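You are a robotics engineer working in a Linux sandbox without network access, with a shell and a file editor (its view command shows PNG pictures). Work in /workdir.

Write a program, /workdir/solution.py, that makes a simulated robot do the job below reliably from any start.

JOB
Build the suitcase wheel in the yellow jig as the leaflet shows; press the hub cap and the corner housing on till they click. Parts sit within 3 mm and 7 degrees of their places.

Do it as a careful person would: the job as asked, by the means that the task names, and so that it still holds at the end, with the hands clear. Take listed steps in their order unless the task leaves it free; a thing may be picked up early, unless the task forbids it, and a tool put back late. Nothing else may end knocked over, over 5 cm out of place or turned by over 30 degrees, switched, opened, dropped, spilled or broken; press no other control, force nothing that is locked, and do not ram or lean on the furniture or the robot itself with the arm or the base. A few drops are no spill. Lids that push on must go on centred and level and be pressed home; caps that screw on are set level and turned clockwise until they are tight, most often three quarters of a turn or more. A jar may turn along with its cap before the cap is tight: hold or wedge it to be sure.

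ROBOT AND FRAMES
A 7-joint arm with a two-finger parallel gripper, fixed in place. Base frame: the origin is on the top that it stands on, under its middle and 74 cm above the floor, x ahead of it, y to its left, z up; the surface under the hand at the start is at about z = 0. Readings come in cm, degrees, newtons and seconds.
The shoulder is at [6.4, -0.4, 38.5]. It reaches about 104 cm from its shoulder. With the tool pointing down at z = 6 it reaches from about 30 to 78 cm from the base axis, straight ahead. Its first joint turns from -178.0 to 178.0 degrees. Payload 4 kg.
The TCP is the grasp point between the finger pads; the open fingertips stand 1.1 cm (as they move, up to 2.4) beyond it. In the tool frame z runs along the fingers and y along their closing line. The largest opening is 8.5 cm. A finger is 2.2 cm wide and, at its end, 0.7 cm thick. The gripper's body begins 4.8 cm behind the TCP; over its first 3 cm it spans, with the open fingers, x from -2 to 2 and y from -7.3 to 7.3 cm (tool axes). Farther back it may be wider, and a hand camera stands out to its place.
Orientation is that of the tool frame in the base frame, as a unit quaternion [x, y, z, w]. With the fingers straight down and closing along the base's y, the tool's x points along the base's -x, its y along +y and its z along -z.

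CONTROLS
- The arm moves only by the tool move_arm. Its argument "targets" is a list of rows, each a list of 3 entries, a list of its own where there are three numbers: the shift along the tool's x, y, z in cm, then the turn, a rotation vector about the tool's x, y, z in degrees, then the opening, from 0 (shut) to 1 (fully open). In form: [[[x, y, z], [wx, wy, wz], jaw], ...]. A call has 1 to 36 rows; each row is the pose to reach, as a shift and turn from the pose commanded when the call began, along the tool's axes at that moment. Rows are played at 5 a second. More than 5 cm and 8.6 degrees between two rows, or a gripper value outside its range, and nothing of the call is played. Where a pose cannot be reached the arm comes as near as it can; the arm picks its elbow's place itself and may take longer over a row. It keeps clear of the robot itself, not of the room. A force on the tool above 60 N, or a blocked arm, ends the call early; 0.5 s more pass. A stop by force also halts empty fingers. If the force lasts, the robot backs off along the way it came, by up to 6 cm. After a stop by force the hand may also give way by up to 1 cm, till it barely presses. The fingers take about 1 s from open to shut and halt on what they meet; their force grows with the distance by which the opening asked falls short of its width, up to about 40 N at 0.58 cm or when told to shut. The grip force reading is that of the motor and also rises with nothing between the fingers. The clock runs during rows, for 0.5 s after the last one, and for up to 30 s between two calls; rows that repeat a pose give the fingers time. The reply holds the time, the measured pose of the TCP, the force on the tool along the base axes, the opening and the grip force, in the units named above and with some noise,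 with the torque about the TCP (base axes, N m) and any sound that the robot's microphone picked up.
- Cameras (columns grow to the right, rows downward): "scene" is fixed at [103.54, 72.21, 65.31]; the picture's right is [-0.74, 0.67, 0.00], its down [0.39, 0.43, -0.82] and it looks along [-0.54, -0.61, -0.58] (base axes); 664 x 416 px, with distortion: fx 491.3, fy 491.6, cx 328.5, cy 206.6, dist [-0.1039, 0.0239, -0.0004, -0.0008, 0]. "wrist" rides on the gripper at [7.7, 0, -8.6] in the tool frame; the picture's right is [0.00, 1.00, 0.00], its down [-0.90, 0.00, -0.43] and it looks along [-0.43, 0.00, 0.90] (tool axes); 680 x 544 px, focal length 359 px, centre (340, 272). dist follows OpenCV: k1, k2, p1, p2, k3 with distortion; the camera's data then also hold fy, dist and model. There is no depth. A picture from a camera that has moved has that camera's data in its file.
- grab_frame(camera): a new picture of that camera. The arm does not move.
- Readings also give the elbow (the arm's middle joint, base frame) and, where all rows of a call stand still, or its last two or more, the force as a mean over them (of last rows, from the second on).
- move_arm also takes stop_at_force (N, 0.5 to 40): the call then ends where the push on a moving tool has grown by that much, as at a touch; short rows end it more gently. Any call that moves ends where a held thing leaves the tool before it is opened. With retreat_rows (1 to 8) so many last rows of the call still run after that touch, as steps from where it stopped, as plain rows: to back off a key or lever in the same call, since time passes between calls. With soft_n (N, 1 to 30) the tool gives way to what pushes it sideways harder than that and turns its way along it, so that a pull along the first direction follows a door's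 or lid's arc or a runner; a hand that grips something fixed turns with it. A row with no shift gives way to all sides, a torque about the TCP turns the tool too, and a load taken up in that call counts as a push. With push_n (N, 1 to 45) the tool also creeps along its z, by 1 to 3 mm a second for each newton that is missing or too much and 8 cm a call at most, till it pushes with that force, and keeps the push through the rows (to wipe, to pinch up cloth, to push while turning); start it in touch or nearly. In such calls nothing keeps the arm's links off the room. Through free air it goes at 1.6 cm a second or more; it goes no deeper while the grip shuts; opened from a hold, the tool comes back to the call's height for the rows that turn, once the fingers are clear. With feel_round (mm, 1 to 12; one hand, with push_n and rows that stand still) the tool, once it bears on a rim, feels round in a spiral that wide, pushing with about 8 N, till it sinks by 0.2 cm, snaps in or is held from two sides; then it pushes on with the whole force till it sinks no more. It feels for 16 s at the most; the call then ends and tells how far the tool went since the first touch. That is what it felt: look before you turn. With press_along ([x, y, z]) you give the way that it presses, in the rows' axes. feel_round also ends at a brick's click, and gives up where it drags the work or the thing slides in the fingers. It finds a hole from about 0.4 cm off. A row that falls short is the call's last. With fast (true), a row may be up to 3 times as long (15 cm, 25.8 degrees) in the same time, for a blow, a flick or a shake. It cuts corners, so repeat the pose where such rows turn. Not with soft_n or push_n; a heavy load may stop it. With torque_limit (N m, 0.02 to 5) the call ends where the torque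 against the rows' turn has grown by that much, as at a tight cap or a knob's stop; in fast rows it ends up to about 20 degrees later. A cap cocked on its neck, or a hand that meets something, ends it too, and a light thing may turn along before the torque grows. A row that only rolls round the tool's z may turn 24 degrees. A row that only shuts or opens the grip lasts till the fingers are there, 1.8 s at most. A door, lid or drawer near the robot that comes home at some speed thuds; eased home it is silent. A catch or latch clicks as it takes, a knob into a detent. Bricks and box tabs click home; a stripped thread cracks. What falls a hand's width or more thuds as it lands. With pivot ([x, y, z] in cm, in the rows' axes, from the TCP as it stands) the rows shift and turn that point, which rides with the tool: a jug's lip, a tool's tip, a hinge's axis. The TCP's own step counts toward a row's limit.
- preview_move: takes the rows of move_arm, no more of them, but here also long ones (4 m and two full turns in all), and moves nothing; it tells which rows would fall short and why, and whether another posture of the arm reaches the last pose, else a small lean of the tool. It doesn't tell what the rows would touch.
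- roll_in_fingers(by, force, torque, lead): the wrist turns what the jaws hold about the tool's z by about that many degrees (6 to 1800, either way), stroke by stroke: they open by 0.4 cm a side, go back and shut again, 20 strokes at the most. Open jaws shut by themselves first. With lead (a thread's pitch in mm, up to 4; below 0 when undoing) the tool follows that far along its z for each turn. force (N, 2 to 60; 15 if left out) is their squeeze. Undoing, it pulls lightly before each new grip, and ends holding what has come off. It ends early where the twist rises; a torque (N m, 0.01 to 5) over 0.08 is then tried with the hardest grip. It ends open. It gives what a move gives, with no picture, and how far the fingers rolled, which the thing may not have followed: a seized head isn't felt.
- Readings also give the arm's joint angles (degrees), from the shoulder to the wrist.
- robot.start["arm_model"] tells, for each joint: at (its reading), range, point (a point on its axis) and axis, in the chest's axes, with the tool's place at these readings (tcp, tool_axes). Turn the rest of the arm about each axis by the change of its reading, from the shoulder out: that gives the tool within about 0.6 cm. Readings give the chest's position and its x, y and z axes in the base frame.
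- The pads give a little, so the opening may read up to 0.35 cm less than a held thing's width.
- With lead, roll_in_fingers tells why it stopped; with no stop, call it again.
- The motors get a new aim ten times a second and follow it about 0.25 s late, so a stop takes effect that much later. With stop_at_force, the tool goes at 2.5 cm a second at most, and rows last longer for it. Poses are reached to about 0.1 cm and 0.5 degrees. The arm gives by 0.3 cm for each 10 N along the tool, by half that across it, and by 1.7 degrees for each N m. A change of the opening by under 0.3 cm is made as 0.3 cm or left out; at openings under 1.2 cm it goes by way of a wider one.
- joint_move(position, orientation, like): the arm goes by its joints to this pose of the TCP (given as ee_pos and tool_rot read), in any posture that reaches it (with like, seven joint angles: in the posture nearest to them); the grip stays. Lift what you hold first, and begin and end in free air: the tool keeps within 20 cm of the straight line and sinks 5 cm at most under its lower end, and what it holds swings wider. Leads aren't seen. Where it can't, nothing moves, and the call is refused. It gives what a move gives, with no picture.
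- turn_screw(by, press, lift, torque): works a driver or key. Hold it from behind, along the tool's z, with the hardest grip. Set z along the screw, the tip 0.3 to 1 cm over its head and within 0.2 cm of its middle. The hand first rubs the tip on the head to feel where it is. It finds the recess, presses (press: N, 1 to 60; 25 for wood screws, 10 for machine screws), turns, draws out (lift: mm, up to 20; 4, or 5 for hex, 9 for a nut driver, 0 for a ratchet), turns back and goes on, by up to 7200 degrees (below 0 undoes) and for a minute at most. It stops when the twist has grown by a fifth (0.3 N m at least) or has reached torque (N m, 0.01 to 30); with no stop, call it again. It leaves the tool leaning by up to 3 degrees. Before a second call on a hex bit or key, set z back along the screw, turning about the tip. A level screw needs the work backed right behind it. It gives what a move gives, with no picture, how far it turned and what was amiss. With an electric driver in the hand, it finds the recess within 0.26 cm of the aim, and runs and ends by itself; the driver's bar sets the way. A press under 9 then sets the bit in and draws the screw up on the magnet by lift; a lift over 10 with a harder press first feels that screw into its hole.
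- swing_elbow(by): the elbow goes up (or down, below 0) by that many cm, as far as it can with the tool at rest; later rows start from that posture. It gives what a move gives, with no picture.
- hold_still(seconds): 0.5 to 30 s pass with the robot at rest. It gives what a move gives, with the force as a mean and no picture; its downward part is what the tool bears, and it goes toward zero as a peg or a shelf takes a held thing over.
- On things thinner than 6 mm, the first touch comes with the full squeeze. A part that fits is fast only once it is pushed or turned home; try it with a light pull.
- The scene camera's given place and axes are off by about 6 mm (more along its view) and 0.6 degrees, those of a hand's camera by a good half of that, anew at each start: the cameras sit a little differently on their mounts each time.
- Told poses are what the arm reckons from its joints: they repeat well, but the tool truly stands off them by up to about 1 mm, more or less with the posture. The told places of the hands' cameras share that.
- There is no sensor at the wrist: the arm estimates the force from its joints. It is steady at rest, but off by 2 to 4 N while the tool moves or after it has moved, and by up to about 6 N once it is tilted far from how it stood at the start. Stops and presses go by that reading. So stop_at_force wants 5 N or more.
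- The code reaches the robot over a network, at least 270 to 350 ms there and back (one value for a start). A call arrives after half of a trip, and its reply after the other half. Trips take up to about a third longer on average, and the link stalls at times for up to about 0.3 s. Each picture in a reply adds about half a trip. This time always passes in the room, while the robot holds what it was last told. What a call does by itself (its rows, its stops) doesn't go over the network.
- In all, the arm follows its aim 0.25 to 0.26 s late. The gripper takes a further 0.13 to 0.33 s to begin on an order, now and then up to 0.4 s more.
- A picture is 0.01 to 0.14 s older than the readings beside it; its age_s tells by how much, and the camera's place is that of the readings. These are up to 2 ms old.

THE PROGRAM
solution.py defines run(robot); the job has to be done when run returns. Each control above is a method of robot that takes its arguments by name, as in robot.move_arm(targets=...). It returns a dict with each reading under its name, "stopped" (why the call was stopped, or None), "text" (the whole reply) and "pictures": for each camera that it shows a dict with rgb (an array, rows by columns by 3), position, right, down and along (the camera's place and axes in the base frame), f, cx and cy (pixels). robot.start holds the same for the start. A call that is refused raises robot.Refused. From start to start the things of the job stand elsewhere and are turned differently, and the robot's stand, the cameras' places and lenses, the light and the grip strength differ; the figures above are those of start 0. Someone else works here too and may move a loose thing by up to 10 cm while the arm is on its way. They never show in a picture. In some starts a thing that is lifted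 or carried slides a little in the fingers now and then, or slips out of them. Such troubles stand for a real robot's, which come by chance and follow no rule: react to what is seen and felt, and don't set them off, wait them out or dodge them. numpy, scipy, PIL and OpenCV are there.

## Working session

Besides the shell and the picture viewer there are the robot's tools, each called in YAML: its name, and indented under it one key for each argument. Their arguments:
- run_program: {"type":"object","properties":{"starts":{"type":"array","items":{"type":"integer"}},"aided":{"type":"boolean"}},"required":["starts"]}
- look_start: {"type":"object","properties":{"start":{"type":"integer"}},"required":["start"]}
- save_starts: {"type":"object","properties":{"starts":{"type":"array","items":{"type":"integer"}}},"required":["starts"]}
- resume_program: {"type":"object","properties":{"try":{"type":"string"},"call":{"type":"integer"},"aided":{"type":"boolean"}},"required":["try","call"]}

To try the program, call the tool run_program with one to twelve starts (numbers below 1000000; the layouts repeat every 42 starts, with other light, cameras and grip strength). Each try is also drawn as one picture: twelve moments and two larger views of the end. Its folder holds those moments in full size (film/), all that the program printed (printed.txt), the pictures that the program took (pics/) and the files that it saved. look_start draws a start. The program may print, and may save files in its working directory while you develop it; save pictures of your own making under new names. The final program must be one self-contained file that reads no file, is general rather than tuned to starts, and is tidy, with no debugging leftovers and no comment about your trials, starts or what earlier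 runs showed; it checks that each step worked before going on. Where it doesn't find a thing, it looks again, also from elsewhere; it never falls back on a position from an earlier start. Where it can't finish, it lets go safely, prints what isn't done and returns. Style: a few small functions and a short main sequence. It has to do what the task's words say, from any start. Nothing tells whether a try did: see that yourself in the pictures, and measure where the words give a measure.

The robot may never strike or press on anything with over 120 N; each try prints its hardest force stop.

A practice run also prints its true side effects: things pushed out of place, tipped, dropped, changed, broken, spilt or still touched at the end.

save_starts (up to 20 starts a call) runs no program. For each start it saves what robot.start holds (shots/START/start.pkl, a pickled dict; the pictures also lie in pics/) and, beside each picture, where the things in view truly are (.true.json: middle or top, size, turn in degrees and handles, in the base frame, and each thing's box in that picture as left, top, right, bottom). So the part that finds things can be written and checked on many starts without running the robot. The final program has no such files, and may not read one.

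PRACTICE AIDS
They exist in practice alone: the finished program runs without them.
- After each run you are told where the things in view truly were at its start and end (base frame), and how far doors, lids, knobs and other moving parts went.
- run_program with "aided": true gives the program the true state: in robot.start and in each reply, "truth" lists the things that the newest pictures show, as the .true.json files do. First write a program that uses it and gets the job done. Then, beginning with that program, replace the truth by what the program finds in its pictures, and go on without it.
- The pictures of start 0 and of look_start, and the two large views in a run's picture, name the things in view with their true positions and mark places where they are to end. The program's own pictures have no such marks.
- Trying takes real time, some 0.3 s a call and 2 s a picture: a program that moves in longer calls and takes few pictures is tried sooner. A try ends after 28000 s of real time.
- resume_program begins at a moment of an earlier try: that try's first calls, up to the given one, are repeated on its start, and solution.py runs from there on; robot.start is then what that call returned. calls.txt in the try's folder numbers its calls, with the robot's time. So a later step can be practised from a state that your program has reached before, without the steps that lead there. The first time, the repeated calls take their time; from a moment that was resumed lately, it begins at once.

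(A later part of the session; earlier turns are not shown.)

```bash
cd /workdir; cat src/a_geom.py src/b_models.py
```

```text
"""Builds the suitcase wheel in its jig: pin, wheel, bearing, fork, bearing, wheel, hub cap, corner housing.

Parts are found by colour, and measured on the table, in the hand and in the jig by fitting their shapes to the
edges in the hand camera's pictures. Lengths are in cm, angles in degrees, forces in N.
"""
from dataclasses import dataclass, replace
from functools import cache, cached_property
from itertools import product

import cv2
import numpy as np
from scipy.ndimage import gaussian_filter1d
from scipy.spatial.transform import Rotation

# ---------------------------------------------------------------- poses (4 x 4, cm and degrees)


def pose(x=0.0, y=0.0, z=0.0, rx=0.0, ry=0.0, rz=0.0):
    """A shift and a rotation vector as one matrix."""
    matrix = np.eye(4)
    matrix[:3, :3] = cv2.Rodrigues(np.radians([rx, ry, rz]))[0]
    matrix[:3, 3] = x, y, z
    return matrix


def coordinates(matrix):
    """The six arguments of pose() that give this matrix."""
    return np.r_[matrix[:3, 3], Rotation.from_matrix(matrix[:3, :3]).as_rotvec(degrees=True)]


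def apply(matrix, points):
    return np.asarray(points, float) @ matrix[:3, :3].T + matrix[:3, 3]


inv = np.linalg.inv
norm = np.linalg.norm


def yaw_of(matrix):
    return np.degrees(np.arctan2(matrix[1, 0], matrix[0, 0]))


def lean_of(matrix):
    """How far the z axis is from pointing straight up."""
    return np.degrees(np.arccos(np.clip(matrix[2, 2], -1, 1)))


def wrap(angle):
    return (angle + 180) % 360 - 180


# ---------------------------------------------------------------- shapes


class Prism:
    """A convex outline drawn out from low to high along an axis; with low == high, a mere marking."""

    def __init__(self, outline, low, high, axis=2):
        self.outline, self.low, self.high = np.array(outline, float), low, high
        self.axes = np.roll(np.eye(3), -1 - axis, 0)
        side = np.roll(self.outline, -1, 0) - self.outline
        outward = np.c_[side[:, 1], -side[:, 0]] / norm(side, axis=1)[:, None]
        self.normals = np.vstack([outward @ self.axes[:2], self.axes[2], -self.axes[2]])
        self.offsets = np.r_[(outward * self.outline).sum(1), high, -low]

    def distance(self, points):
        return (points @ self.normals.T - self.offsets).max(-1)

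    def hides(self, points, eye):
        """Whether the solid stands between each point and the eye."""
        if self.high == self.low:
            return np.zeros(len(points), bool)
        rate = (eye - points) @ self.normals.T + 1e-12
        cross = (self.offsets - 0.02 - points @ self.normals.T) / rate
        enter = np.where(rate < 0, cross, 0).max(1)
        return enter < np.where(rate > 0, cross, 1).min(1)

    def segments(self, eye):
        low, high = (np.c_[self.outline, np.full(len(self.outline), h)] for h in (self.low, self.high))
        rims = [(high, np.roll(high, -1, 0))]
        return rims + [(low, np.roll(low, -1, 0)), (low, high)] if self.high > self.low else rims

    @cached_property
    def skeleton(self):
        """The corners, and points all along the edges."""
        corners = [np.c_[self.outline, [height] * len(self.outline)] @ self.axes for height in (self.low, self.high)]
        return np.vstack(corners + [self.edges(np.full(3, 99.0), 0.4)[0]])

    def edges(self, eye, step):
        """Points along the edges, with the edges' directions."""
        points, tangents = [np.zeros((0, 3))], [np.zeros((0, 3))]
        for starts, ends in self.segments(self.axes @ eye):
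            for start, end in zip(starts, ends):
                count = int(norm(end - start) / step)
                points.append(start + np.outer((np.arange(count) + 1) / (count + 1), end - start))
                tangents.append(np.tile(end - start, (count, 1)))
        return np.vstack(points) @ self.axes, np.vstack(tangents) @ self.axes


class Drum(Prism):
    """A cylinder; with low == high, a circle on a face."""

    def __init__(self, radius, low, high, at=(0, 0), axis=2):
        self.radius, self.at = radius, np.array(at, float)
        super().__init__(self.at + radius * circle(16), low, high, axis)

    def segments(self, eye):
        toward = eye[:2] - self.at
        spread = np.arccos(min(1, self.radius / norm(toward)))
        angles = np.arctan2(toward[1], toward[0]) + np.array([-spread, spread])
        flanks = self.at + self.radius * np.c_[np.cos(angles), np.sin(angles)]
        return [(np.c_[flanks, [self.low] * 2], np.c_[flanks, [self.high] * 2])]

    def edges(self, eye, step):
        points, tangents = super().edges(eye, step)
        spokes = circle(max(12, int(6.3 * self.radius / step)))
        for height in {self.low, self.high}:
            points = np.vstack([points, np.c_[self.at + self.radius * spokes, [height] * len(spokes)] @ self.axes])
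            tangents = np.vstack([tangents, np.c_[-spokes[:, 1], spokes[:, 0], [0] * len(spokes)] @ self.axes])
        return points, tangents


def circle(count):
    angles = np.arange(count) * 2 * np.pi / count
    return np.c_[np.cos(angles), np.sin(angles)]


def box(x0, x1, y0, y1, z0, z1):
    return Prism([(x0, y0), (x1, y0), (x1, y1), (x0, y1)], z0, z1)


def ring(radius, height, at=(0, 0), axis=2):
    return Drum(radius, height, height, at, axis)


def rings(radii, height):
    return [ring(radius, height) for radius in radii]


def hidden(shapes, points, eye):
    return np.any([shape.hides(points, eye) for shape in shapes], axis=0)


def skeleton(shapes):
    return np.vstack([shape.skeleton for shape in shapes])


# ---------------------------------------------------------------- what the things look like

PLATE_TOP, PIN_TIP, WHEEL_TOP = 0.8, 6.65, 2.72
LABEL = box(-0.27, 7.27, -5.11, -3.69, 0.82, 0.82)
JIG = [box(-6, 13.5, -5.5, 5.5, 0.06, PLATE_TOP), box(-2.99, 2.68, -2.79, 2.79, PLATE_TOP, 1.42), ring(0.85, 1.42),
       LABEL, box(3, 3.68, -0.77, 2.77, PLATE_TOP, 1.9),
       box(3, 3.68, -1.55, -0.77, PLATE_TOP, 3.75), box(3, 3.68, 2.77, 3.55, PLATE_TOP, 3.75),
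       *[ring(0.37, 0.92, (x, y)) for x in (-5, 12.5) for y in (-4.5, 4.5)],
       *[Drum(0.39, 1.42, 5.62, (-2.44, y)) for y in (-1.7, 1.7)],
       *[ring(0.2, 6.22, (-2.44, y)) for y in (-1.7, 1.7)]]
TYRE, GREY_FACE, RED_FACE = Drum(2.48, 0.27, 1.03), (2.0, 0.99), (2.0, 1.83, 1.21, 0.32)
HOUSING_SIDE = [(1, -2.78), (2.61, -2.78), (4.6, -1.65), (4.78, -1.14), (4.78, 2.78), (1, 2.78)]
BOARD = [box(-8.3, 6.7, -3.5, 3.5, 0, 0.8), box(-0.7, 2.1, -1.3, 1.5, 0.8, 1.7), Drum(0.25, 1.7, 2.5)]
ROBOT_BASE = [box(-14, 13, -14, 22, 4, 9.8)]
LEAFLET = [box(-21, 21, 0, 0.5, height, height + 2) for height in range(0, 30, 2)]
LEAFLET_LEAN = 28
LEAFLET_PRINT = {
    (0.62, 0.42, 0.2): [(-18, 22.3), (-15.5, 21.3), (-12, 21.8), (-7.5, 4.3), (-1, 3.1), (2.5, 3.1), (3, 4.6),
                        (7.5, 2.5), (7.5, 5), (7.5, 7.3), (17.5, 2.5), (17.5, 5), (17.5, 7.3), (11, 7.6)],
    (0.2, 0.28, 0.45): [(-12, 4.3), (-1.3, 5.5), (0.3, 7), (14.3, 4.7), (14.3, 6.3)],
    (1.0, 1.0, 1.05): [(5.4, 2.5), (5.4, 5), (5.4, 7.3), (19.5, 2.5), (19.5, 7), (8, 0.6), (17, 0.6), (-9.3, 6.8),
                       (3, 7.3), (-15, 19), (-12, 25), (-7, 2.1), (-7.5, 7.3), (-18, 14), (-18, 25.5)],
}


@dataclass(eq=False)
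class Part:
    """A part in its own frame, whose z is up when it is mounted; the jig's origin lies under its pocket."""
    name: str
    shapes: list
    seat: tuple                     # its origin in the jig when mounted
    stroke: float                   # how far from its seat it meets the pin, the pocket or the stem
    width: float                    # between the pads
    band: tuple                     # the heights that the pads cover
    patch: tuple                    # the colour that gives it away, and the least and greatest length of that patch
    mark: tuple                     # colour, radius and height of a circle on it that tells it from the others
    handles: list                   # to turn it over: frames with y between the pads, each with its width
    rests: list                     # turns in which it stays put on the table, the nearest to upright first
    height: float = 0               # of its origin where it waits
    grip: tuple = None              # x, y and turn of the place to take it, unless it is round
    side: tuple = (0, 0, 1)         # from where it is put on
    clicks: bool = False

    @cached_property
    def points(self):
        return skeleton(self.shapes)


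ON_RIM = [pose(), pose(ry=90), pose(ry=-90), pose(ry=180)]
PIN = Part("axle pin", [Drum(0.8, 0, 0.21), Drum(0.295, 0.21, 5.12), ring(0.16, 5.42)],
           (0, 0, 1.2), 0.25, 0.6, (2.9, 5.4), ("steel", 1, 12), ("grey", 0.55, 0.2),
           [(pose(z=2.2), 0.6), (pose(z=3.2), 0.6), (pose(z=4.2), 0.6)], [pose(), pose(ry=95), pose(ry=-95)])
GREY_WHEEL = Part("lower wheel", [TYRE, *rings(GREY_FACE, 1.3), *rings(RED_FACE, 0)],
                  (0, 0, 1.42), 5.23, 5, (0.25, 1.1), ("black", 4.2, 7), ("grey", 1.5, 1.3), [(pose(z=0.65), 5)], ON_RIM)
RED_WHEEL = replace(GREY_WHEEL, name="upper wheel", shapes=[TYRE, *rings(RED_FACE, 1.3), *rings(GREY_FACE, 0)],
                    seat=(0, 0, 4.5), stroke=1.65, mark=("red", 1.52, 1.3))
LOWER_BEARING = Part("lower bearing", [Drum(0.93, 0, 0.6), *rings((0.785, 0.487, 0.305), 0.6)],
                     (0, 0, 2.2), 4.45, 1.9, (0.0, 0.6), ("blue", 0.9, 2.6), ("blue", 0.63, 0.6), [(pose(z=0.3), 1.9)], ON_RIM)
UPPER_BEARING = replace(LOWER_BEARING, name="upper bearing", seat=(0, 0, 4.4), stroke=2.25)
CAP = Part("hub cap", [Drum(1.085, 0, 0.87), ring(0.95, 1.1), ring(0.3, 0)],
           (0, 0, 5.82), 0.83, 2.2, (0.0, 0.9), ("red", 1.6, 3.6), ("red", 0.4, 1.1), [(pose(z=0.45), 2.2)], ON_RIM,
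           clicks=True)
FORK = Part("wheel fork",
            [Drum(1.06, -0.79, 0.79), ring(0.3, 0.79), ring(0.3, -0.79),
             Prism([(0.3, -0.98), (3, -0.3), (3, 2.12), (0.3, 0.76)], -0.72, 0.72),
             Drum(1.66, 3.19, 3.81, (1, 0), 0), ring(1.51, 3, (1, 0), 0), Drum(0.39, 3.81, 5.75, (1, 0), 0),
             ring(0.19, 6.19, (1, 0), 0)],
            (0, 0, 3.6), 3.85, 2.12, (-0.5, 0.8), ("black", 4.2, 9), ("black", 0.7, 0.8),
            [(pose(5.2, 1, rx=roll), 0.8) for roll in range(0, 180, 10)],
            [pose(ry=-11), pose(rx=-90), pose(rx=90), pose(rx=180, ry=0)], height=2.5, grip=(0.3, 0.07, 14))
HOUSING = Part("corner housing",
               [Drum(1.6, 0, 0.6, axis=0), ring(0.44, 0, axis=0), box(0.6, 0.99, -2.78, 2.78, -2.78, 2.78),
                Drum(0.845, 0.99, 2.99, axis=0), ring(0.44, 2.99, axis=0), Prism(HOUSING_SIDE, -2.78, -2.42),
                Prism([(-y, x) for x, y in HOUSING_SIDE], 2.42, 2.78, 1)],
               (3.8, 1, 3.65), 2.4, 5.6, (-1.7, 2.0), ("blue", 4.5, 13), ("blue", 0.1, 0),
               [(pose(0.8), 5.6), (pose(0.8, rx=90), 5.6)], [pose(), pose(ry=-90), pose(rx=-90)],
               height=2.8, grip=(1.4, 0, 0), side=(1, 0, 0), clicks=True)
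STEPS = [PIN, GREY_WHEEL, LOWER_BEARING, FORK, UPPER_BEARING, RED_WHEEL, CAP, HOUSING]

CAMERA_IN_TOOL = pose(7.7, 0, -8.6, ry=-25.48) @ pose(rz=90)
FULL_GAP = 8.5


def fingertip(gap):
    """How far the fingertips stand beyond the TCP at this opening."""
    return np.sqrt(5.749 ** 2 - (gap / 2 - 0.57) ** 2) - 3.27


def pads(gap):
    tip, inner = fingertip(gap), gap / 2
    face = [(tip - 3.75, -1.1), (tip - 0.4, -1.1), (tip, -0.7), (tip, 0.7), (tip - 0.4, 1.1), (tip - 3.75, 1.1)]
    return [Prism(face, *sorted(side * (inner + np.array(layer))), 1)
            for side in (-1, 1) for layer in ((0.01, 0.16), (0.16, 0.675))]


def fingers(gap):
    """The pads, fingers and links with a little to spare, and the gripper's body."""
    tip, inner = fingertip(gap), gap / 2
    links = [(min(inner, 2.5), -8), (7.3, -8), (inner + 3.2, tip - 4.6), (inner + 2, tip - 3.75), (inner, tip - 3.75)]
    return [box(-1.15, 1.15, inner - 0.05, inner + 0.75, tip - 3.8, tip + 0.03),
            box(-1.15, 1.15, -inner - 0.75, -inner + 0.05, tip - 3.8, tip + 0.03),
            box(-0.85, 0.85, inner, inner + 1.6, tip - 3.8, tip - 0.5),
            box(-0.85, 0.85, -inner - 1.6, -inner, tip - 3.8, tip - 0.5),
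            Prism(links, -2, 2, 0), Prism([(-y, z) for y, z in links[::-1]], -2, 2, 0),
            box(-3, 3, -4.3, 4.3, -9, -6.2)]


WRIST = [box(3, 10.3, -2.7, 2.7, -13, -7), Drum(4.8, -17, -7.5), Drum(9, -31, -17)]
```

```bash
cd /workdir; cat src/c_vision.py src/d_arm.py
```

```text
# ---------------------------------------------------------------- pictures


class Picture:
    """One picture without distortion, its colours given as multiples of the table's.

    For the hand's camera, hand leads from the camera's told place to the tool, and mount from there to its true place."""

    def __init__(self, data, table=None, hand=np.eye(4), mount=np.eye(4)):
        self.data = data
        self.focal = np.array([data["f"], data.get("fy", data["f"])])
        self.centre = np.array([data["cx"], data["cy"]]) - 0.5
        rgb = data["rgb"]
        if "dist" in data:
            lens = np.vstack([np.c_[np.diag(self.focal), self.centre], [0, 0, 1]])
            rgb = cv2.undistort(rgb, lens, np.asarray(data["dist"], float))
        self.table = table_colour(rgb) if table is None else table
        self.tones = (rgb / self.table).astype(np.float32)
        axes = Rotation.from_matrix(np.c_[data["right"], data["down"], data["along"]])
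        self.tool = pose(*data["position"], *axes.as_rotvec(degrees=True)) @ hand
        self.camera = self.tool @ mount
        self.screens = []

    def project(self, points):
        """Pixels of points given in the camera's frame."""
        return points[..., :2] / np.maximum(points[..., 2:], 0.1) * self.focal + self.centre

    def pixels(self, points):
        return self.project(apply(inv(self.camera), points))

    def shows(self, pixels, margin=3):
        return ((pixels > margin) & (pixels < np.array(self.tones.shape[1::-1]) - 1 - margin)).all(-1)

    def onto(self, pixels, height):
        """Where the rays through these pixels meet a level plane."""
        rays = np.c_[(pixels - self.centre) / self.focal, np.ones(len(pixels))] @ self.camera[:3, :3].T
        eye = self.camera[:3, 3]
        return (eye + rays * ((height - eye[2]) / np.minimum(rays[:, 2:], -0.05)))[:, :2]

    def cover(self, things, margin):
        """A mask of the pixels that these (shapes, place) pairs take up."""
        mask = np.zeros(self.tones.shape[:2], np.uint8)
        for shapes, place in things:
            for shape in shapes:
                points = apply(inv(self.camera) @ place, shape.skeleton)
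                if (points[:, 2] > 0.5).any():
                    pixels = np.clip(self.project(points[points[:, 2] > 0.5]), -9000, 9000)
                    cv2.fillConvexPoly(mask, cv2.convexHull(pixels.astype(np.int32)), 1)
        return cv2.dilate(mask, np.ones((2 * margin + 1,) * 2, np.uint8)) > 0

    @cached_property
    def slopes(self):
        """The products of the colour gradients, from which the contrast across any direction follows."""
        smooth = cv2.GaussianBlur(self.tones, (0, 0), 0.8)
        du, dv = (cv2.Sobel(smooth, -1, *order, scale=1 / 8) for order in ((1, 0), (0, 1)))
        return np.dstack([(du * du).sum(2), (du * dv).sum(2), (dv * dv).sum(2)])

    @cached_property
    def colours(self):
        red, green, blue = cv2.GaussianBlur(self.tones, (0, 0), 0.8).transpose(2, 0, 1)
        return {"yellow": (blue < 0.58 * red) & (green > 0.7 * red) & (red > 0.4),
                "red": (green < 0.7 * red) & (blue > 0.8 * green) & (red > 0.3),
                "blue": blue - red > 0.05 + 0.16 * red,
                "black": (np.maximum(red, blue) < 0.55) & (blue - red < 0.1) & (red - blue < 0.06),
                "grey": (green > 0.88 * red) & (blue > 0.85 * red) & (blue < 1.45 * red) & (red > 0.25),
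                "steel": self.slopes[..., 0] + self.slopes[..., 2] > 0.025 ** 2}


def table_colour(rgb):
    """The table is the large, pale, warm surface."""
    pixels = rgb[::4, ::4].reshape(-1, 3).astype(float)
    pale = pixels[(pixels.min(1) > 0.62 * pixels.max(1)) & (pixels.sum(1) > 0.75 * np.percentile(pixels.sum(1), 90))]
    return np.median(pale if len(pale) else pixels, 0) + 1e-3


def sample(image, pixels, how=cv2.INTER_LINEAR):
    pixels = pixels.astype(np.float32)
    return cv2.remap(image, pixels[..., 0], pixels[..., 1], how, borderMode=cv2.BORDER_REPLICATE)


def patches(picture, colour, within=True):
    """The outline of each connected patch of a colour."""
    mask = (picture.colours[colour] & within).astype(np.uint8)
    mask = cv2.morphologyEx(mask, cv2.MORPH_CLOSE, np.ones((3, 3), np.uint8))
    outlines, _ = cv2.findContours(mask, cv2.RETR_LIST, cv2.CHAIN_APPROX_NONE)
    return [outline[:, 0] for outline in outlines if cv2.contourArea(outline, oriented=True) < -12]


def footprint(picture, outline, height):
    """Centre, length, breadth and direction of a patch that lies at this height."""
    centre, (length, breadth), angle = cv2.minAreaRect(picture.onto(outline, height).astype(np.float32))
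    return np.array(centre), max(length, breadth), min(length, breadth), angle + 90 * (length < breadth)


# ---------------------------------------------------------------- fitting shapes to the edges in pictures


def visible_edges(picture, shapes, view, spacing=3):
    """Edge points of shapes that stand at view in the camera's frame, with their pixels and normals in the picture."""
    eye = inv(view)[:3, 3]
    step = spacing * norm(eye) / picture.focal[0]
    points, tangents = map(np.vstack, zip(*(shape.edges(eye, step) for shape in shapes)))
    seen = apply(view, points)
    pixels = picture.project(seen)
    keep = picture.shows(pixels) & (seen[:, 2] > 1) & ~hidden(shapes, points, eye)
    for others, place in picture.screens:
        if others is not shapes or not np.allclose(inv(picture.camera) @ place, view, atol=1.2):
            back = inv(place) @ picture.camera
            keep[keep] = ~hidden(others, apply(back, seen[keep]), back[:3, 3])
    along = picture.project(apply(view, points + 1e-3 * tangents))[keep] - pixels[keep]
    return points[keep], pixels[keep], along[:, ::-1] * (-1, 1) / (norm(along, axis=1)[:, None] + 1e-12)


def edge_mask(picture, things, margin):
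    """A mask of the pixels near the visible edges of these (shapes, place) pairs."""
    mask = np.zeros(picture.tones.shape[:2], np.uint8)
    for shapes, place in things:
        _, pixels, _ = visible_edges(picture, shapes, inv(picture.camera) @ place, spacing=1.5)
        mask[tuple(pixels.round().astype(int).T[::-1])] = 1
    return cv2.dilate(mask, np.ones((2 * margin + 1,) * 2, np.uint8)) > 0


def nearest_edges(picture, pixels, normals, reach):
    """How far along its normal each pixel has an edge, and how far that edge can be trusted."""
    if not len(pixels):
        return np.zeros(0), np.zeros(0)
    steps = np.arange(-reach - 3, reach + 3.01, 0.5)
    lines = pixels[:, None] + steps[:, None] * normals[:, None]
    sideways = normals[:, None, ::-1] * (-1, 1)
    profiles = sum(sample(picture.tones, lines + k * sideways, cv2.INTER_CUBIC) for k in (-1, 0, 1)) / 3
    contrast = 2 * norm(gaussian_filter1d(profiles, 1.4, axis=1, order=1), axis=2)
    before, here, after, steps = contrast[:, :-2], contrast[:, 1:-1], contrast[:, 2:], steps[1:-1]
    merit = (here > before) * (here >= after) * (abs(steps) <= reach) * np.sqrt(here) * np.exp(-(steps / reach) ** 2)
    peak = np.arange(len(pixels)), merit.argmax(1)
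    between = (after - before)[peak] / np.maximum((2 * here - before - after)[peak], 1e-9) / 4
    offsets = steps[peak[1]] + np.clip(between, -0.3, 0.3)
    trust = (merit[peak] > 0) * np.clip((here[peak] - 0.015) / 0.045, 0, 1) / (1 + (offsets / (0.3 * reach)) ** 2)
    return offsets, trust


def refine(pictures, shapes, guess, spread, pivot=np.eye(4), reaches=(4, 3, 2, 2, 2)):
    """The pose near guess that fits the pictures best, and the share of its edges that they bear out.

    spread tells how far the guess may be off, in the coordinates of the frame pivot of the shapes."""
    start, back, scaled = guess @ pivot, inv(pivot), np.zeros(6)
    for reach in reaches:
        stiffness, pull, trusts = np.eye(6), -scaled, [np.zeros(5)]
        places = [start @ pose(*(scaled + nudge) * spread) @ back for nudge in 1e-3 * np.eye(7, 6, -1)]
        for picture in pictures:
            view, *nudged = inv(picture.camera) @ places
            points, pixels, normals = visible_edges(picture, shapes, view)
            offsets, trust = nearest_edges(picture, pixels, normals, reach)
            rates = np.array([((picture.project(apply(other, points)) - pixels) * normals).sum(1) for other in nudged]) / 1e-3
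            stiffness, pull = stiffness + (rates * trust) @ rates.T, pull + rates @ (trust * offsets)
            trusts.append(trust)
        scaled = scaled + np.linalg.solve(stiffness, pull)
    return start @ pose(*scaled * spread) @ back, np.concatenate(trusts).mean()


def best(fits):
    """Of these (pose, match) pairs, the one that matches best."""
    return max(fits, key=lambda pair: pair[1], default=(None, 0))


def ranked(fits):
    return sorted(fits, key=lambda pair: -pair[1])


def search(picture, shapes, guesses, radius):
    """The best of these poses, each shifted across the line of sight by up to radius."""
    top = -1, guesses[0]
    for guess in guesses:
        view = inv(picture.camera) @ guess
        _, pixels, normals = visible_edges(picture, shapes, view, spacing=5)
        if len(pixels) < 8:
            continue
        per_pixel = view[2, 3] / picture.focal[0]
        span = np.arange(-radius / per_pixel, radius / per_pixel + 0.1, 1.5)
        shifts = np.dstack(np.meshgrid(span, span)).reshape(-1, 2)
        uu, uv, vv = sample(picture.slopes, pixels + shifts[:, None], cv2.INTER_NEAREST).transpose(2, 0, 1)
        nu, nv = normals.T
        across, along = uu * nu * nu + 2 * uv * nu * nv + vv * nv * nv, uu + vv
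        scores = (np.tanh(np.sqrt(abs(across)) / 0.08) * (across / (along + 1e-4)) ** 2).sum(1) / (len(pixels) + 8)
        if scores.max() > top[0]:
            top = scores.max(), picture.camera @ pose(*shifts[scores.argmax()] * per_pixel) @ view
    return top[1]


def at_height(picture, place, height):
    """The pose moved along the line of sight to this height."""
    moved = place.copy()
    moved[:3, 3] = *picture.onto(picture.pixels(place[None, :3, 3]), height)[0], height
    return moved


# ---------------------------------------------------------------- the arm

SHOULDER, UPPER_ARM, FOREARM, HAND = np.array([6.0, 0, 38.5]), 42.1, 31.4, 31.0
FLIP = pose(rx=180)


class Trouble(Exception):
    """A step did not work."""


def heading(point):
    return np.degrees(np.arctan2(point[1], point[0] - SHOULDER[0]))


def raised(place, by):
    return pose(z=by) @ place


def backed(tool, by):
    return tool @ pose(z=-by)


def slope_of(tool):
    """How far the fingers are from pointing straight down."""
    return 180 - lean_of(tool)


def polar(tool):
    """Radius, heading, height, lean (two angles) and twist; at no twist the camera is on the far side of the hand."""
    turn = heading(tool[:3, 3])
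    local = pose(rz=-turn) @ pose(-SHOULDER[0]) @ tool @ FLIP
    lean = np.array([-local[1, 2], local[0, 2]]) * lean_of(local) / (norm(local[:2, 2]) + 1e-12)
    return np.r_[local[0, 3], turn, local[2, 3], lean, yaw_of(pose(0, 0, 0, *-lean) @ local)]


def from_polar(radius, turn, height, lean_x, lean_y, twist):
    return pose(SHOULDER[0], rz=turn) @ pose(radius, 0, height, lean_x, lean_y) @ pose(rz=twist) @ FLIP


def arc(start, end, step=4.0):
    """Poses from one set of polar coordinates to another, round the robot's base."""
    change = abs(end - start)
    length = norm([change[0], change[2], np.radians(change[1]) * max(start[0], end[0])])
    count = int(max(length / step, (change[1] + change[5] + norm(change[3:5])) / 7)) + 1
    return [from_polar(*between) for between in np.linspace(start, end, count + 1)[1:]]


def line(start, end, step):
    change = coordinates(inv(start) @ end)
    count = int(max(norm(change[:3]) / step, norm(change[3:]) / 7)) + 1
    return [start @ pose(*change * k / count) for k in range(1, count + 1)]


def reachable(tool):
    """Whether the arm takes this pose with its elbow up and some room at every joint."""
    wrist = tool[:3, 3] - HAND * tool[:3, 2] - SHOULDER
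    span = norm(wrist)
    if not 26.5 < span < 71.3 or abs(polar(tool)[5]) > 140:
        return False
    slope = np.arcsin(wrist[2] / span) - np.arccos((FOREARM ** 2 + span ** 2 - UPPER_ARM ** 2) / (2 * FOREARM * span))
    forearm = np.r_[np.cos(slope) * wrist[:2] / norm(wrist[:2]), np.sin(slope)]
    return forearm @ tool[:3, 2] > np.cos(np.radians(110))


def camera_pose(target, distance, twist=0.0, slant=0.0):
    """The tool pose from which the camera looks at target, slanting back toward the hand's side by slant."""
    tool = pose(*target, rz=heading(target) + twist) @ FLIP @ pose(ry=25.48 - slant)
    return tool @ pose(*-apply(CAMERA_IN_TOOL, (0, 0, distance)))


class Arm:
    """The robot: the pose that it was last told (aim), the one that it has reached (tool), and what it holds.

    holding is the width of the part between the pads, held that part's pose in the tool's frame."""

    def __init__(self, robot):
        self.robot, self.jaw, self.mount, self.table = robot, 1.0, CAMERA_IN_TOOL, None
        self.holding, self.held, self.clicked, self.bias = None, None, False, np.zeros(3)
        self.read(robot.start)
        self.aim = self.tool
        self.hand = inv(Picture(robot.start["pictures"]["wrist"]).camera) @ self.tool

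    def read(self, reply):
        self.reply, self.gap, self.force = reply, reply["finger_gap"], np.array(reply["contact_force"])
        self.tool = pose(*reply["ee_pos"] + self.bias, *Rotation.from_quat(reply["tool_rot"]).as_rotvec(degrees=True))
        self.clicked |= "snap" in reply["text"] or "click" in reply["text"]

    def follow(self, path, **options):
        """Go through these poses; False if something stopped the arm."""
        for first in range(0, len(path), 34):
            rows = [coordinates(inv(self.aim) @ place) for place in path[first:first + 34]]
            targets = [[row[:3].tolist(), row[3:].tolist(), self.jaw] for row in rows]
            self.read(self.robot.move_arm(targets=targets, **options))
            reset = self.reply["stopped"] or "commanded pose is now" in self.reply["text"]
            self.aim = self.tool if reset else path[first + len(rows) - 1]
            if self.holding and self.gap < self.holding - 0.45:
                self.holding = None
                raise Trouble("it slipped out of the fingers")
            if self.reply["stopped"]:
                return False
        if norm((self.tool - self.aim)[:3, 3]) < 0.25:
            self.aim = pose(*0.3 * (self.tool - self.aim)[:3, 3]) @ self.aim
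        return True

    def move(self, target, step=3.0, **options):
        return self.follow(line(self.aim, target, step) + [target], **options)

    def open(self, gap):
        self.jaw, self.holding = float(np.clip(gap / FULL_GAP, 0, 1)), None
        self.follow([self.aim] * 2)

    def push(self, goal, way, to_click):
        """Creep along way to goal, or till it clicks, and make up for how the arm yields to the load."""
        unloaded, left, home = self.force, (goal - self.tool)[:3, 3] @ way, 0
        for _ in range(40):
            load = self.force - unloaded
            sideways = 0.015 * (load - way * (load @ way))
            on_line = pose(*way * (0.3 - left) + sideways) @ goal
            if not self.follow([on_line @ inv(self.tool) @ self.aim]):
                break
            left = (goal - self.tool)[:3, 3] @ way
            home += self.clicked if to_click else left < 0.2
            if home == 3 - to_click or left < -0.6 or (unloaded - self.force) @ way > 41:
                break
        self.move(pose(*way * -left) @ goal, step=0.6)

    def unwind(self):
        """Lift the hand and turn the camera to its far side, where the last joint has room both ways."""
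        self.move(raised(self.aim, max(0.0, 35 - self.aim[2, 3])))
        start, last_joint = polar(self.aim), self.reply["joint angles"][6]
        start[5] = last_joint + wrap(start[5] - last_joint)
        self.follow(arc(start, start * (1, 1, 1, 0, 0, 0)))

    def look(self):
        """A picture from the hand; the readings of the tool's place are brought in line with it."""
        data = self.robot.grab_frame(camera="wrist")["pictures"]["wrist"]
        picture = Picture(data, self.table, self.hand, self.mount)
        picture.screens = [(fingers(self.gap), picture.tool)]
        drift = 0.4 * (picture.tool - self.tool)[:3, 3]
        self.bias, self.aim, self.tool = self.bias + drift, pose(*drift) @ self.aim, picture.tool
        return picture
```

```bash
cd /workdir; cat src/e_find.py src/f_plan.py
```

```text
# ---------------------------------------------------------------- finding the things


def find_mount(data, gap):
    """How the camera truly sits on the hand, told by the finger pads in its picture, and how well they match."""
    picture = Picture(data)
    guesses = [picture.camera @ pose(z=depth) @ inv(CAMERA_IN_TOOL) for depth in np.arange(-1.5, 1.6, 0.2)]
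    hand, match = best(refine([picture], pads(gap), search(picture, pads(gap), [guess], 0.9), [0.3] * 3 + [0.4] * 3, reaches=(3, 2, 2, 2))
                       for guess in guesses)
    return inv(hand) @ picture.camera, match


def jig_guesses(picture):
    """Both ways that the jig may lie in the patch of yellow that is most like its plate."""
    prints = [footprint(picture, outline, PLATE_TOP) for outline in patches(picture, "yellow")]
    prints = [(abs(length - 20) + abs(breadth - 11.5), centre, angle) for centre, length, breadth, angle in prints]
    misfit, centre, angle = min(prints, key=lambda entry: entry[0], default=(99, None, None))
    return [pose(*centre, rz=angle + turn) @ pose(-3.75) for turn in (0, 180)] if misfit < 7 else []


def find_jig(picture):
    return best(refine([picture], JIG, search(picture, JIG, [guess], 1.5), (1, 1, 1, 0.5, 0.5, 3), reaches=(9, 6, 4, 3, 2))
                for guess in jig_guesses(picture))


def find_leaflet(picture, jig):
    """The place of the leaflet's face, found by the colours of its print among the places behind the jig."""
    tones = cv2.GaussianBlur(picture.tones, (0, 0), 1.5)
    points = np.array([(u, 0, v) for spots in LEAFLET_PRINT.values() for u, v in spots])
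    colours = np.array([colour for colour, spots in LEAFLET_PRINT.items() for _ in spots])
    shifts = np.dstack(np.meshgrid(np.arange(-20, 24, 0.5), np.arange(10, 32, 0.5), 0)).reshape(-1, 3) @ jig[:3, :3].T
    fits = []
    for turn in range(-20, 21, 2):
        face = jig @ pose(rz=turn) @ pose(rx=-LEAFLET_LEAN)
        pixels = picture.pixels(apply(face, points) + shifts[:, None])
        likeness = np.maximum(1 - 2 * norm(sample(tones, pixels) - colours, axis=2), 0)
        matches = np.where(picture.shows(pixels), likeness, 0.3).mean(1)
        fits.append((pose(*shifts[matches.argmax()]) @ face, matches.max()))
    return best(fits)


def centred(picture, part, place, outline):
    """The pose shifted along the table so that the part comes to lie where the outline is."""
    for _ in range(2):
        boxes = picture.pixels(apply(place, part.points)), outline
        have, want = picture.onto(np.array([(box.min(0) + box.max(0)) / 2 for box in boxes]), place[2, 3])
        place = pose(*want - have) @ place
    return place


def share(mask, picture, place, points):
    """How many of these points of a thing fall on the mask."""
    pixels = picture.pixels(apply(place, points))
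    return (picture.shows(pixels) * sample(mask.astype(np.uint8), pixels[None], cv2.INTER_NEAREST)).mean()


def marked(picture, part, place):
    """How much of the part's mark has the right colour."""
    colour, radius, height = part.mark
    return share(picture.colours[colour], picture, place, np.c_[radius * circle(16), [height] * 16])


def suspects(picture, part, free, height):
    """The patches in the free part of the picture that have the part's colour and size: outline, centre and length."""
    colour, least, greatest = part.patch
    found = [(outline, *footprint(picture, outline, height)[:2]) for outline in patches(picture, colour, free)]
    return [(outline, centre, length) for outline, centre, length in found
            if least < length < greatest and 12 < norm(centre - SHOULDER[:2]) < 100]


def sight(picture, part, level, free):
    """The places in the free part of the picture where this part waits upright, each with how well it matches."""
    found, height = [], level + part.height
    for outline, centre, length in suspects(picture, part, free, height + part.mark[2]):
        guesses = [centred(picture, part, pose(*centre, height, rz=turn), outline)
                   for turn in range(0, 360, 10 if part.grip else 360)]
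        place = at_height(picture, search(picture, part.shapes, guesses, max(0.7, length / 4)), height)
        place, match = refine([picture], part.shapes, place, (0.3, 0.3, 0.2, 0, 0, 5 * bool(part.grip)))
        explained = picture.cover([(part.shapes, place)], 5)[outline[:, 1], outline[:, 0]].mean()
        found.append((place, match * explained * marked(picture, part, place) * share(free, picture, place, part.points) ** 2))
    return [pair for pair in found if pair[1] > 0.33]


def resting(part, turned, spot):
    """The part, turned like this, with its middle over the spot and its lowest point on it."""
    points = apply(turned, part.points)
    return pose(*np.subtract(spot, np.r_[points[:, :2].mean(0), points[:, 2].min()])) @ turned


def accounted(picture, part, place, patch):
    """How much of the contrast in the part and in its patch lies on the edges that it has at this place."""
    contrast = (picture.slopes[..., 0] + picture.slopes[..., 2]) * (picture.cover([(part.shapes, place)], 2) | patch)
    return contrast[edge_mask(picture, [(part.shapes, place)], 1)].sum() / (contrast.sum() + 1e-9)


def recognise(pictures, part, outline, level):
    """The pose, whichever way up, in which the part best explains a patch of the first picture, and how well."""
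    first, guesses = pictures[0], []
    patch = cv2.fillPoly(np.zeros(first.tones.shape[:2], np.uint8), [outline], 1) > 0
    centre, length, _, _ = footprint(first, outline, level + 1)
    for turn in Rotation.random(3000 if part.grip else 300, random_state=0).as_rotvec(degrees=True):
        place = centred(first, part, resting(part, pose(0, 0, 0, *turn), (*centre, level)), outline)
        cover = first.cover([(part.shapes, place)], 0)
        guesses.append((place, np.count_nonzero(cover & patch) / np.count_nonzero(cover | patch)))
    spread, middle = (0.5, 0.5, 0.5, 10, 10, 10 * bool(part.grip)), pose(*part.points.mean(0))
    slack = 0.6 + abs(np.ptp(part.points, axis=0).max() - length) / 2
    fits = [refine([first], part.shapes, search(first, part.shapes, [place], slack), spread, middle, (7, 5, 3, 2))
            for place, _ in ranked(guesses)[:300]]
    fits = [(place, match * accounted(first, part, place, patch)) for place, match in fits]
    fits = [refine(pictures, part.shapes, place, spread, middle, (7, 5, 4, 3, 2, 2)) for place, _ in ranked(fits)[:30]]
    return best((place, match * accounted(first, part, place, patch)) for place, match in fits)


class Bench:
    """What is known of the things on the table; astray tells whereabouts a part was dropped or put down."""

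    def __init__(self, jig, leaflet):
        self.jig, self.leaflet, self.board = jig, leaflet, []
        self.loose = {part: [] for part in (HOUSING, RED_WHEEL, CAP, LOWER_BEARING, GREY_WHEEL, FORK, PIN)}
        self.mounted, self.astray = [], {}

    def stack(self):
        return [(part.shapes, self.jig @ pose(*part.seat)) for part in self.mounted]

    def surroundings(self):
        return [(LEAFLET, self.leaflet), (ROBOT_BASE, np.eye(4))]

    def fixed(self):
        return [(JIG, self.jig)] + self.surroundings() + self.stack()

    def obstacles(self):
        """Points all over the things on the table."""
        loose = [(part.shapes, place) for part, found in self.loose.items() for place, _ in found]
        return np.vstack([apply(place, skeleton(shapes)) for shapes, place in self.fixed() + self.board + loose])

    def places(self, part):
        return next(found for kind, found in self.loose.items() if kind.shapes is part.shapes)

    def forget(self, place):
        for found in self.loose.values():
            found[:] = [pair for pair in found if norm((pair[0] - place)[:2, 3]) > 1]

    def notice(self, picture):
        """Bring the places of the loose parts up to date with a picture."""
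        free = ~picture.cover(self.fixed() + picture.screens, 4)
        for part, known in self.loose.items():
            if all(step in self.mounted for step in STEPS if step.shapes is part.shapes):
                continue
            seen = sight(picture, part, self.jig[2, 3], free)
            unseen = [(place, match) for place, match in known if share(free, picture, place, part.points) < 0.99
                      and all(norm((place - other)[:2, 3]) > 1.5 for other, _ in seen)]
            known[:] = ranked(seen + unseen)
            if part is FORK and seen:
                self.board = [(BOARD, raised(known[0][0], -FORK.height))]
            free &= ~picture.cover([(part.shapes, place) for place, _ in seen] + self.board * (part is FORK), 4)

    def strays(self, picture, part, near):
        """The patches of the part's colour that no known thing explains, the nearest first."""
        colour = part.patch[0]
        known = [(other, self.jig @ pose(*other.seat)) for other in self.mounted]
        known += [(other, place) for other, found in self.loose.items() for place, _ in found]
        alike = [(other.shapes, place) for other, place in known if colour in (other.patch[0], other.mark[0], "steel")]
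        free = ~picture.cover(alike + [([LABEL], self.jig)] + self.surroundings() + picture.screens, 4)
        if colour == "steel":
            free &= ~edge_mask(picture, [(JIG, self.jig)] + self.board, 3)
        return sorted(suspects(picture, part, free, self.jig[2, 3] + 1), key=lambda entry: norm(entry[1] - near[:2]))


# ---------------------------------------------------------------- planning


@dataclass
class Grip:
    """The tool's pose in a part's frame; a part that is not upright is to be put down again, turned like rest."""
    tool: np.ndarray
    width: float
    rest: np.ndarray = None


def opening(width):
    return max(width + 1.6, 2.6)


def hover(tool):
    """Where the hand looks at a part before it goes in for it."""
    return backed(tool, max(5.0, 11 - tool[2, 3]))


def clearance(tool, gap, obstacles):
    """How near the hand comes to any of these points."""
    points = apply(inv(tool), obstacles[norm(obstacles - tool[:3, 3], axis=1) < 36])
    near = points[norm(points, axis=1) < 14]
    gaps = [shape.distance(near) for shape in fingers(gap)] + [shape.distance(points) for shape in WRIST]
    return np.concatenate(gaps + [[9]]).min()


@cache
def hand_points(width):
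    """Points all over the hand, shut on this width and opened round it."""
    return skeleton([shape for gap in (width, opening(width)) for shape in pads(gap) + fingers(gap)[4:]] + WRIST)


def headroom(part, place, tool, width):
    """How much deeper the hand, at tool in the part's frame, could go before it meets what the part lies on."""
    lowest = [(points @ matrix[2, :3]).min() + matrix[2, 3]
              for points, matrix in ((hand_points(width), place @ tool), (part.points, place))]
    return (lowest[0] - lowest[1]) / -(place @ tool)[2, 2]


def way_in(tool):
    return [backed(tool, by) for by in (0, 1.5, 3.5, 6)] + [raised(hover(tool), by) for by in (4, 0)]


def way_down(tool):
    return [raised(tool, by) for by in (0, 1.5, 3.5, 6, 9)]


def roomiest(options, gap, obstacles, room):
    """Of these (cost, tool poses, choice) options, the cheapest whose poses the hand takes with room to spare."""
    top = np.inf, None
    for cost, way, choice in sorted(options, key=lambda option: option[0]):
        if cost < top[0] and reachable(way[0]) and reachable(way[-1]):
            least = min(clearance(tool, gap, obstacles) for tool in way)
            cost += 10 * max(0, room - least) + 20 * max(0, 0.2 - least)
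            if least > -0.1 and cost < top[0]:
                top = cost, choice
    if top[1] is None:
        raise Trouble("the hand has no room to get there")
    return top[1]


def viewpoint(bench, spot, distance, aside=0.0):
    """A tool pose from which the camera sees the spot above the fingers."""
    tools = [(abs(slant - 10) / 10 + abs(twist) / 40, camera_pose(spot, distance, twist, slant) @ pose(-distance / 8, aside))
             for slant in range(-30, 61, 10) for twist in range(-90, 91, 45)]
    return roomiest([(cost, [tool], tool) for cost, tool in tools], FULL_GAP, bench.obstacles(), 2)


def grip_pose(part, turn, tilt):
    """The tool in the part's frame, with the lowest corner of the pads at the foot of the part's band."""
    x, y, direction = part.grip or (0, 0, 0)
    low, high = part.band
    slope = np.tan(np.radians(abs(tilt))) + 1e-6
    corner = max(0.3, min(1.1 * np.hypot(1, slope) - (high - low) * slope, 0.4 * (high - low) / slope))
    side = 1 if tilt >= 0 else -1
    return (pose(x, y, low, rz=direction + turn) @ pose(-side * corner) @ FLIP @ pose(ry=tilt)
            @ pose(side * 1.1, 0, -fingertip(part.width)))


def mounting_grips(part, place):
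    """The grips, each with its cost, in which a part that is about upright can go into the jig."""
    for turn, tilt in product(range(0, 360, 180 if part.grip else 10), range(-25, 46, 5)):
        tool = grip_pose(part, turn, tilt)
        short = max(0.0, -0.1 - headroom(part, place, tool, part.width))
        if short < 0.8:
            yield (abs(tilt) + slope_of(place @ tool)) / 10 + 8 * short, Grip(backed(tool, short), part.width)


def turning_grips(part, place):
    """The grips, each with its cost, in which a part can be taken as it lies and be put down nearer to upright."""
    for (handle, width), turn, swing in product(part.handles, range(0, 360, 180 if part.grip else 10), range(0, 360, 10)):
        tool = handle @ pose(rz=turn) @ backed(pose(ry=swing), fingertip(width))
        if slope_of(place @ tool) > 62:
            continue
        for rank, rest in enumerate(part.rests):
            rest = rest if part.grip else rest @ pose(rz=-turn)
            if slope_of(rest @ tool) < 62:
                depth = min(1.1, headroom(part, place, tool, width), headroom(part, rest, tool, width)) - 0.1
                grip = Grip(backed(tool, -depth), width, rest)
                if depth > -0.1 and clearance(grip.tool, width + 0.4, part.points) > 0:
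                    yield 20 * rank + (slope_of(place @ tool) / 35) ** 2 + (slope_of(rest @ tool) / 35) ** 2 - 2 * depth, grip


def plan_grip(bench, part, place):
    grips = mounting_grips(part, place) if lean_of(place) < 35 else turning_grips(part, place)
    options = [(cost + (polar(place @ grip.tool)[5] / 50) ** 2, way_in(place @ grip.tool), grip) for cost, grip in grips]
    gap = opening(options[0][2].width if options else part.width)
    return roomiest(options, gap, np.vstack([bench.obstacles(), apply(place, part.points)]), 0.7)


def plan_rest(bench, part, arm, rest):
    """The tool pose in which to put the held part down, turned like rest, on a clear spot beside the jig."""
    obstacles = bench.obstacles()
    spots = apply(bench.jig, [(x, y, 0) for x in range(-12, 25, 3) for y in (-15, -12, 12, 15)])
    spot = max(spots, key=lambda spot: min(norm((obstacles - spot)[:, :2], axis=1).min(), 10)
               - (norm(spot[:2] - SHOULDER[:2]) - 47) ** 2 / 60)
    tools = [resting(part, pose(rz=turn) @ rest, spot) @ inv(arm.held) for turn in range(0, 360, 15)]
    return roomiest([((polar(tool)[5] / 50) ** 2, way_down(tool) + way_in(tool), tool) for tool in tools],
                    opening(arm.holding), obstacles, 1.5)


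def shortfall(part):
    """The lower bearing sinks into its wheel, where the fingers cannot follow it."""
    return WHEEL_TOP + 0.15 - part.seat[2] if part is LOWER_BEARING else 0


def plan_seat(bench, part, held):
    """The part's pose in the jig; a round part is turned so that the fingers fit in beside it."""
    options = []
    for turn in [0] if part.grip else range(0, 360, 5):
        seat = pose(*part.seat, rz=turn)
        across = abs(wrap(2 * yaw_of(seat @ inv(held)))) / 2
        tool = bench.jig @ raised(seat, shortfall(part)) @ inv(held)
        options.append((across / 10 + (polar(tool)[5] / 70) ** 2, way_down(tool), seat))
    points = np.vstack([apply(place, skeleton(shapes)) for shapes, place in bench.fixed()])
    local = apply(inv(bench.jig), points)
    beside = (norm(local[:, :2], axis=1) > 1.2) & (local[:, 2] > part.seat[2] + part.band[0] + shortfall(part) + 0.1)
    return roomiest(options, part.width + 0.6, points[beside], 0.3)


def travel(arm, bench, target):
    """Go up, across and down to a pose, high enough to pass over everything."""
    obstacles = np.vstack([apply(place, skeleton(shapes)) for shapes, place in bench.surroundings()])
    for height in (14.5, 20, 26, 33):
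        up, over = (raised(place, max(0.0, height - place[2, 3])) for place in (arm.aim, target))
        across = arc(polar(up), polar(over))
        if min(clearance(place, arm.gap, obstacles) for place in across[:-1] or across) > 1.5:
            break
    if not arm.follow(line(arm.aim, up, 3) + across + line(over, target, 3) + [target]):
        raise Trouble(f"the arm was stopped on its way ({arm.reply['stopped']})")
```

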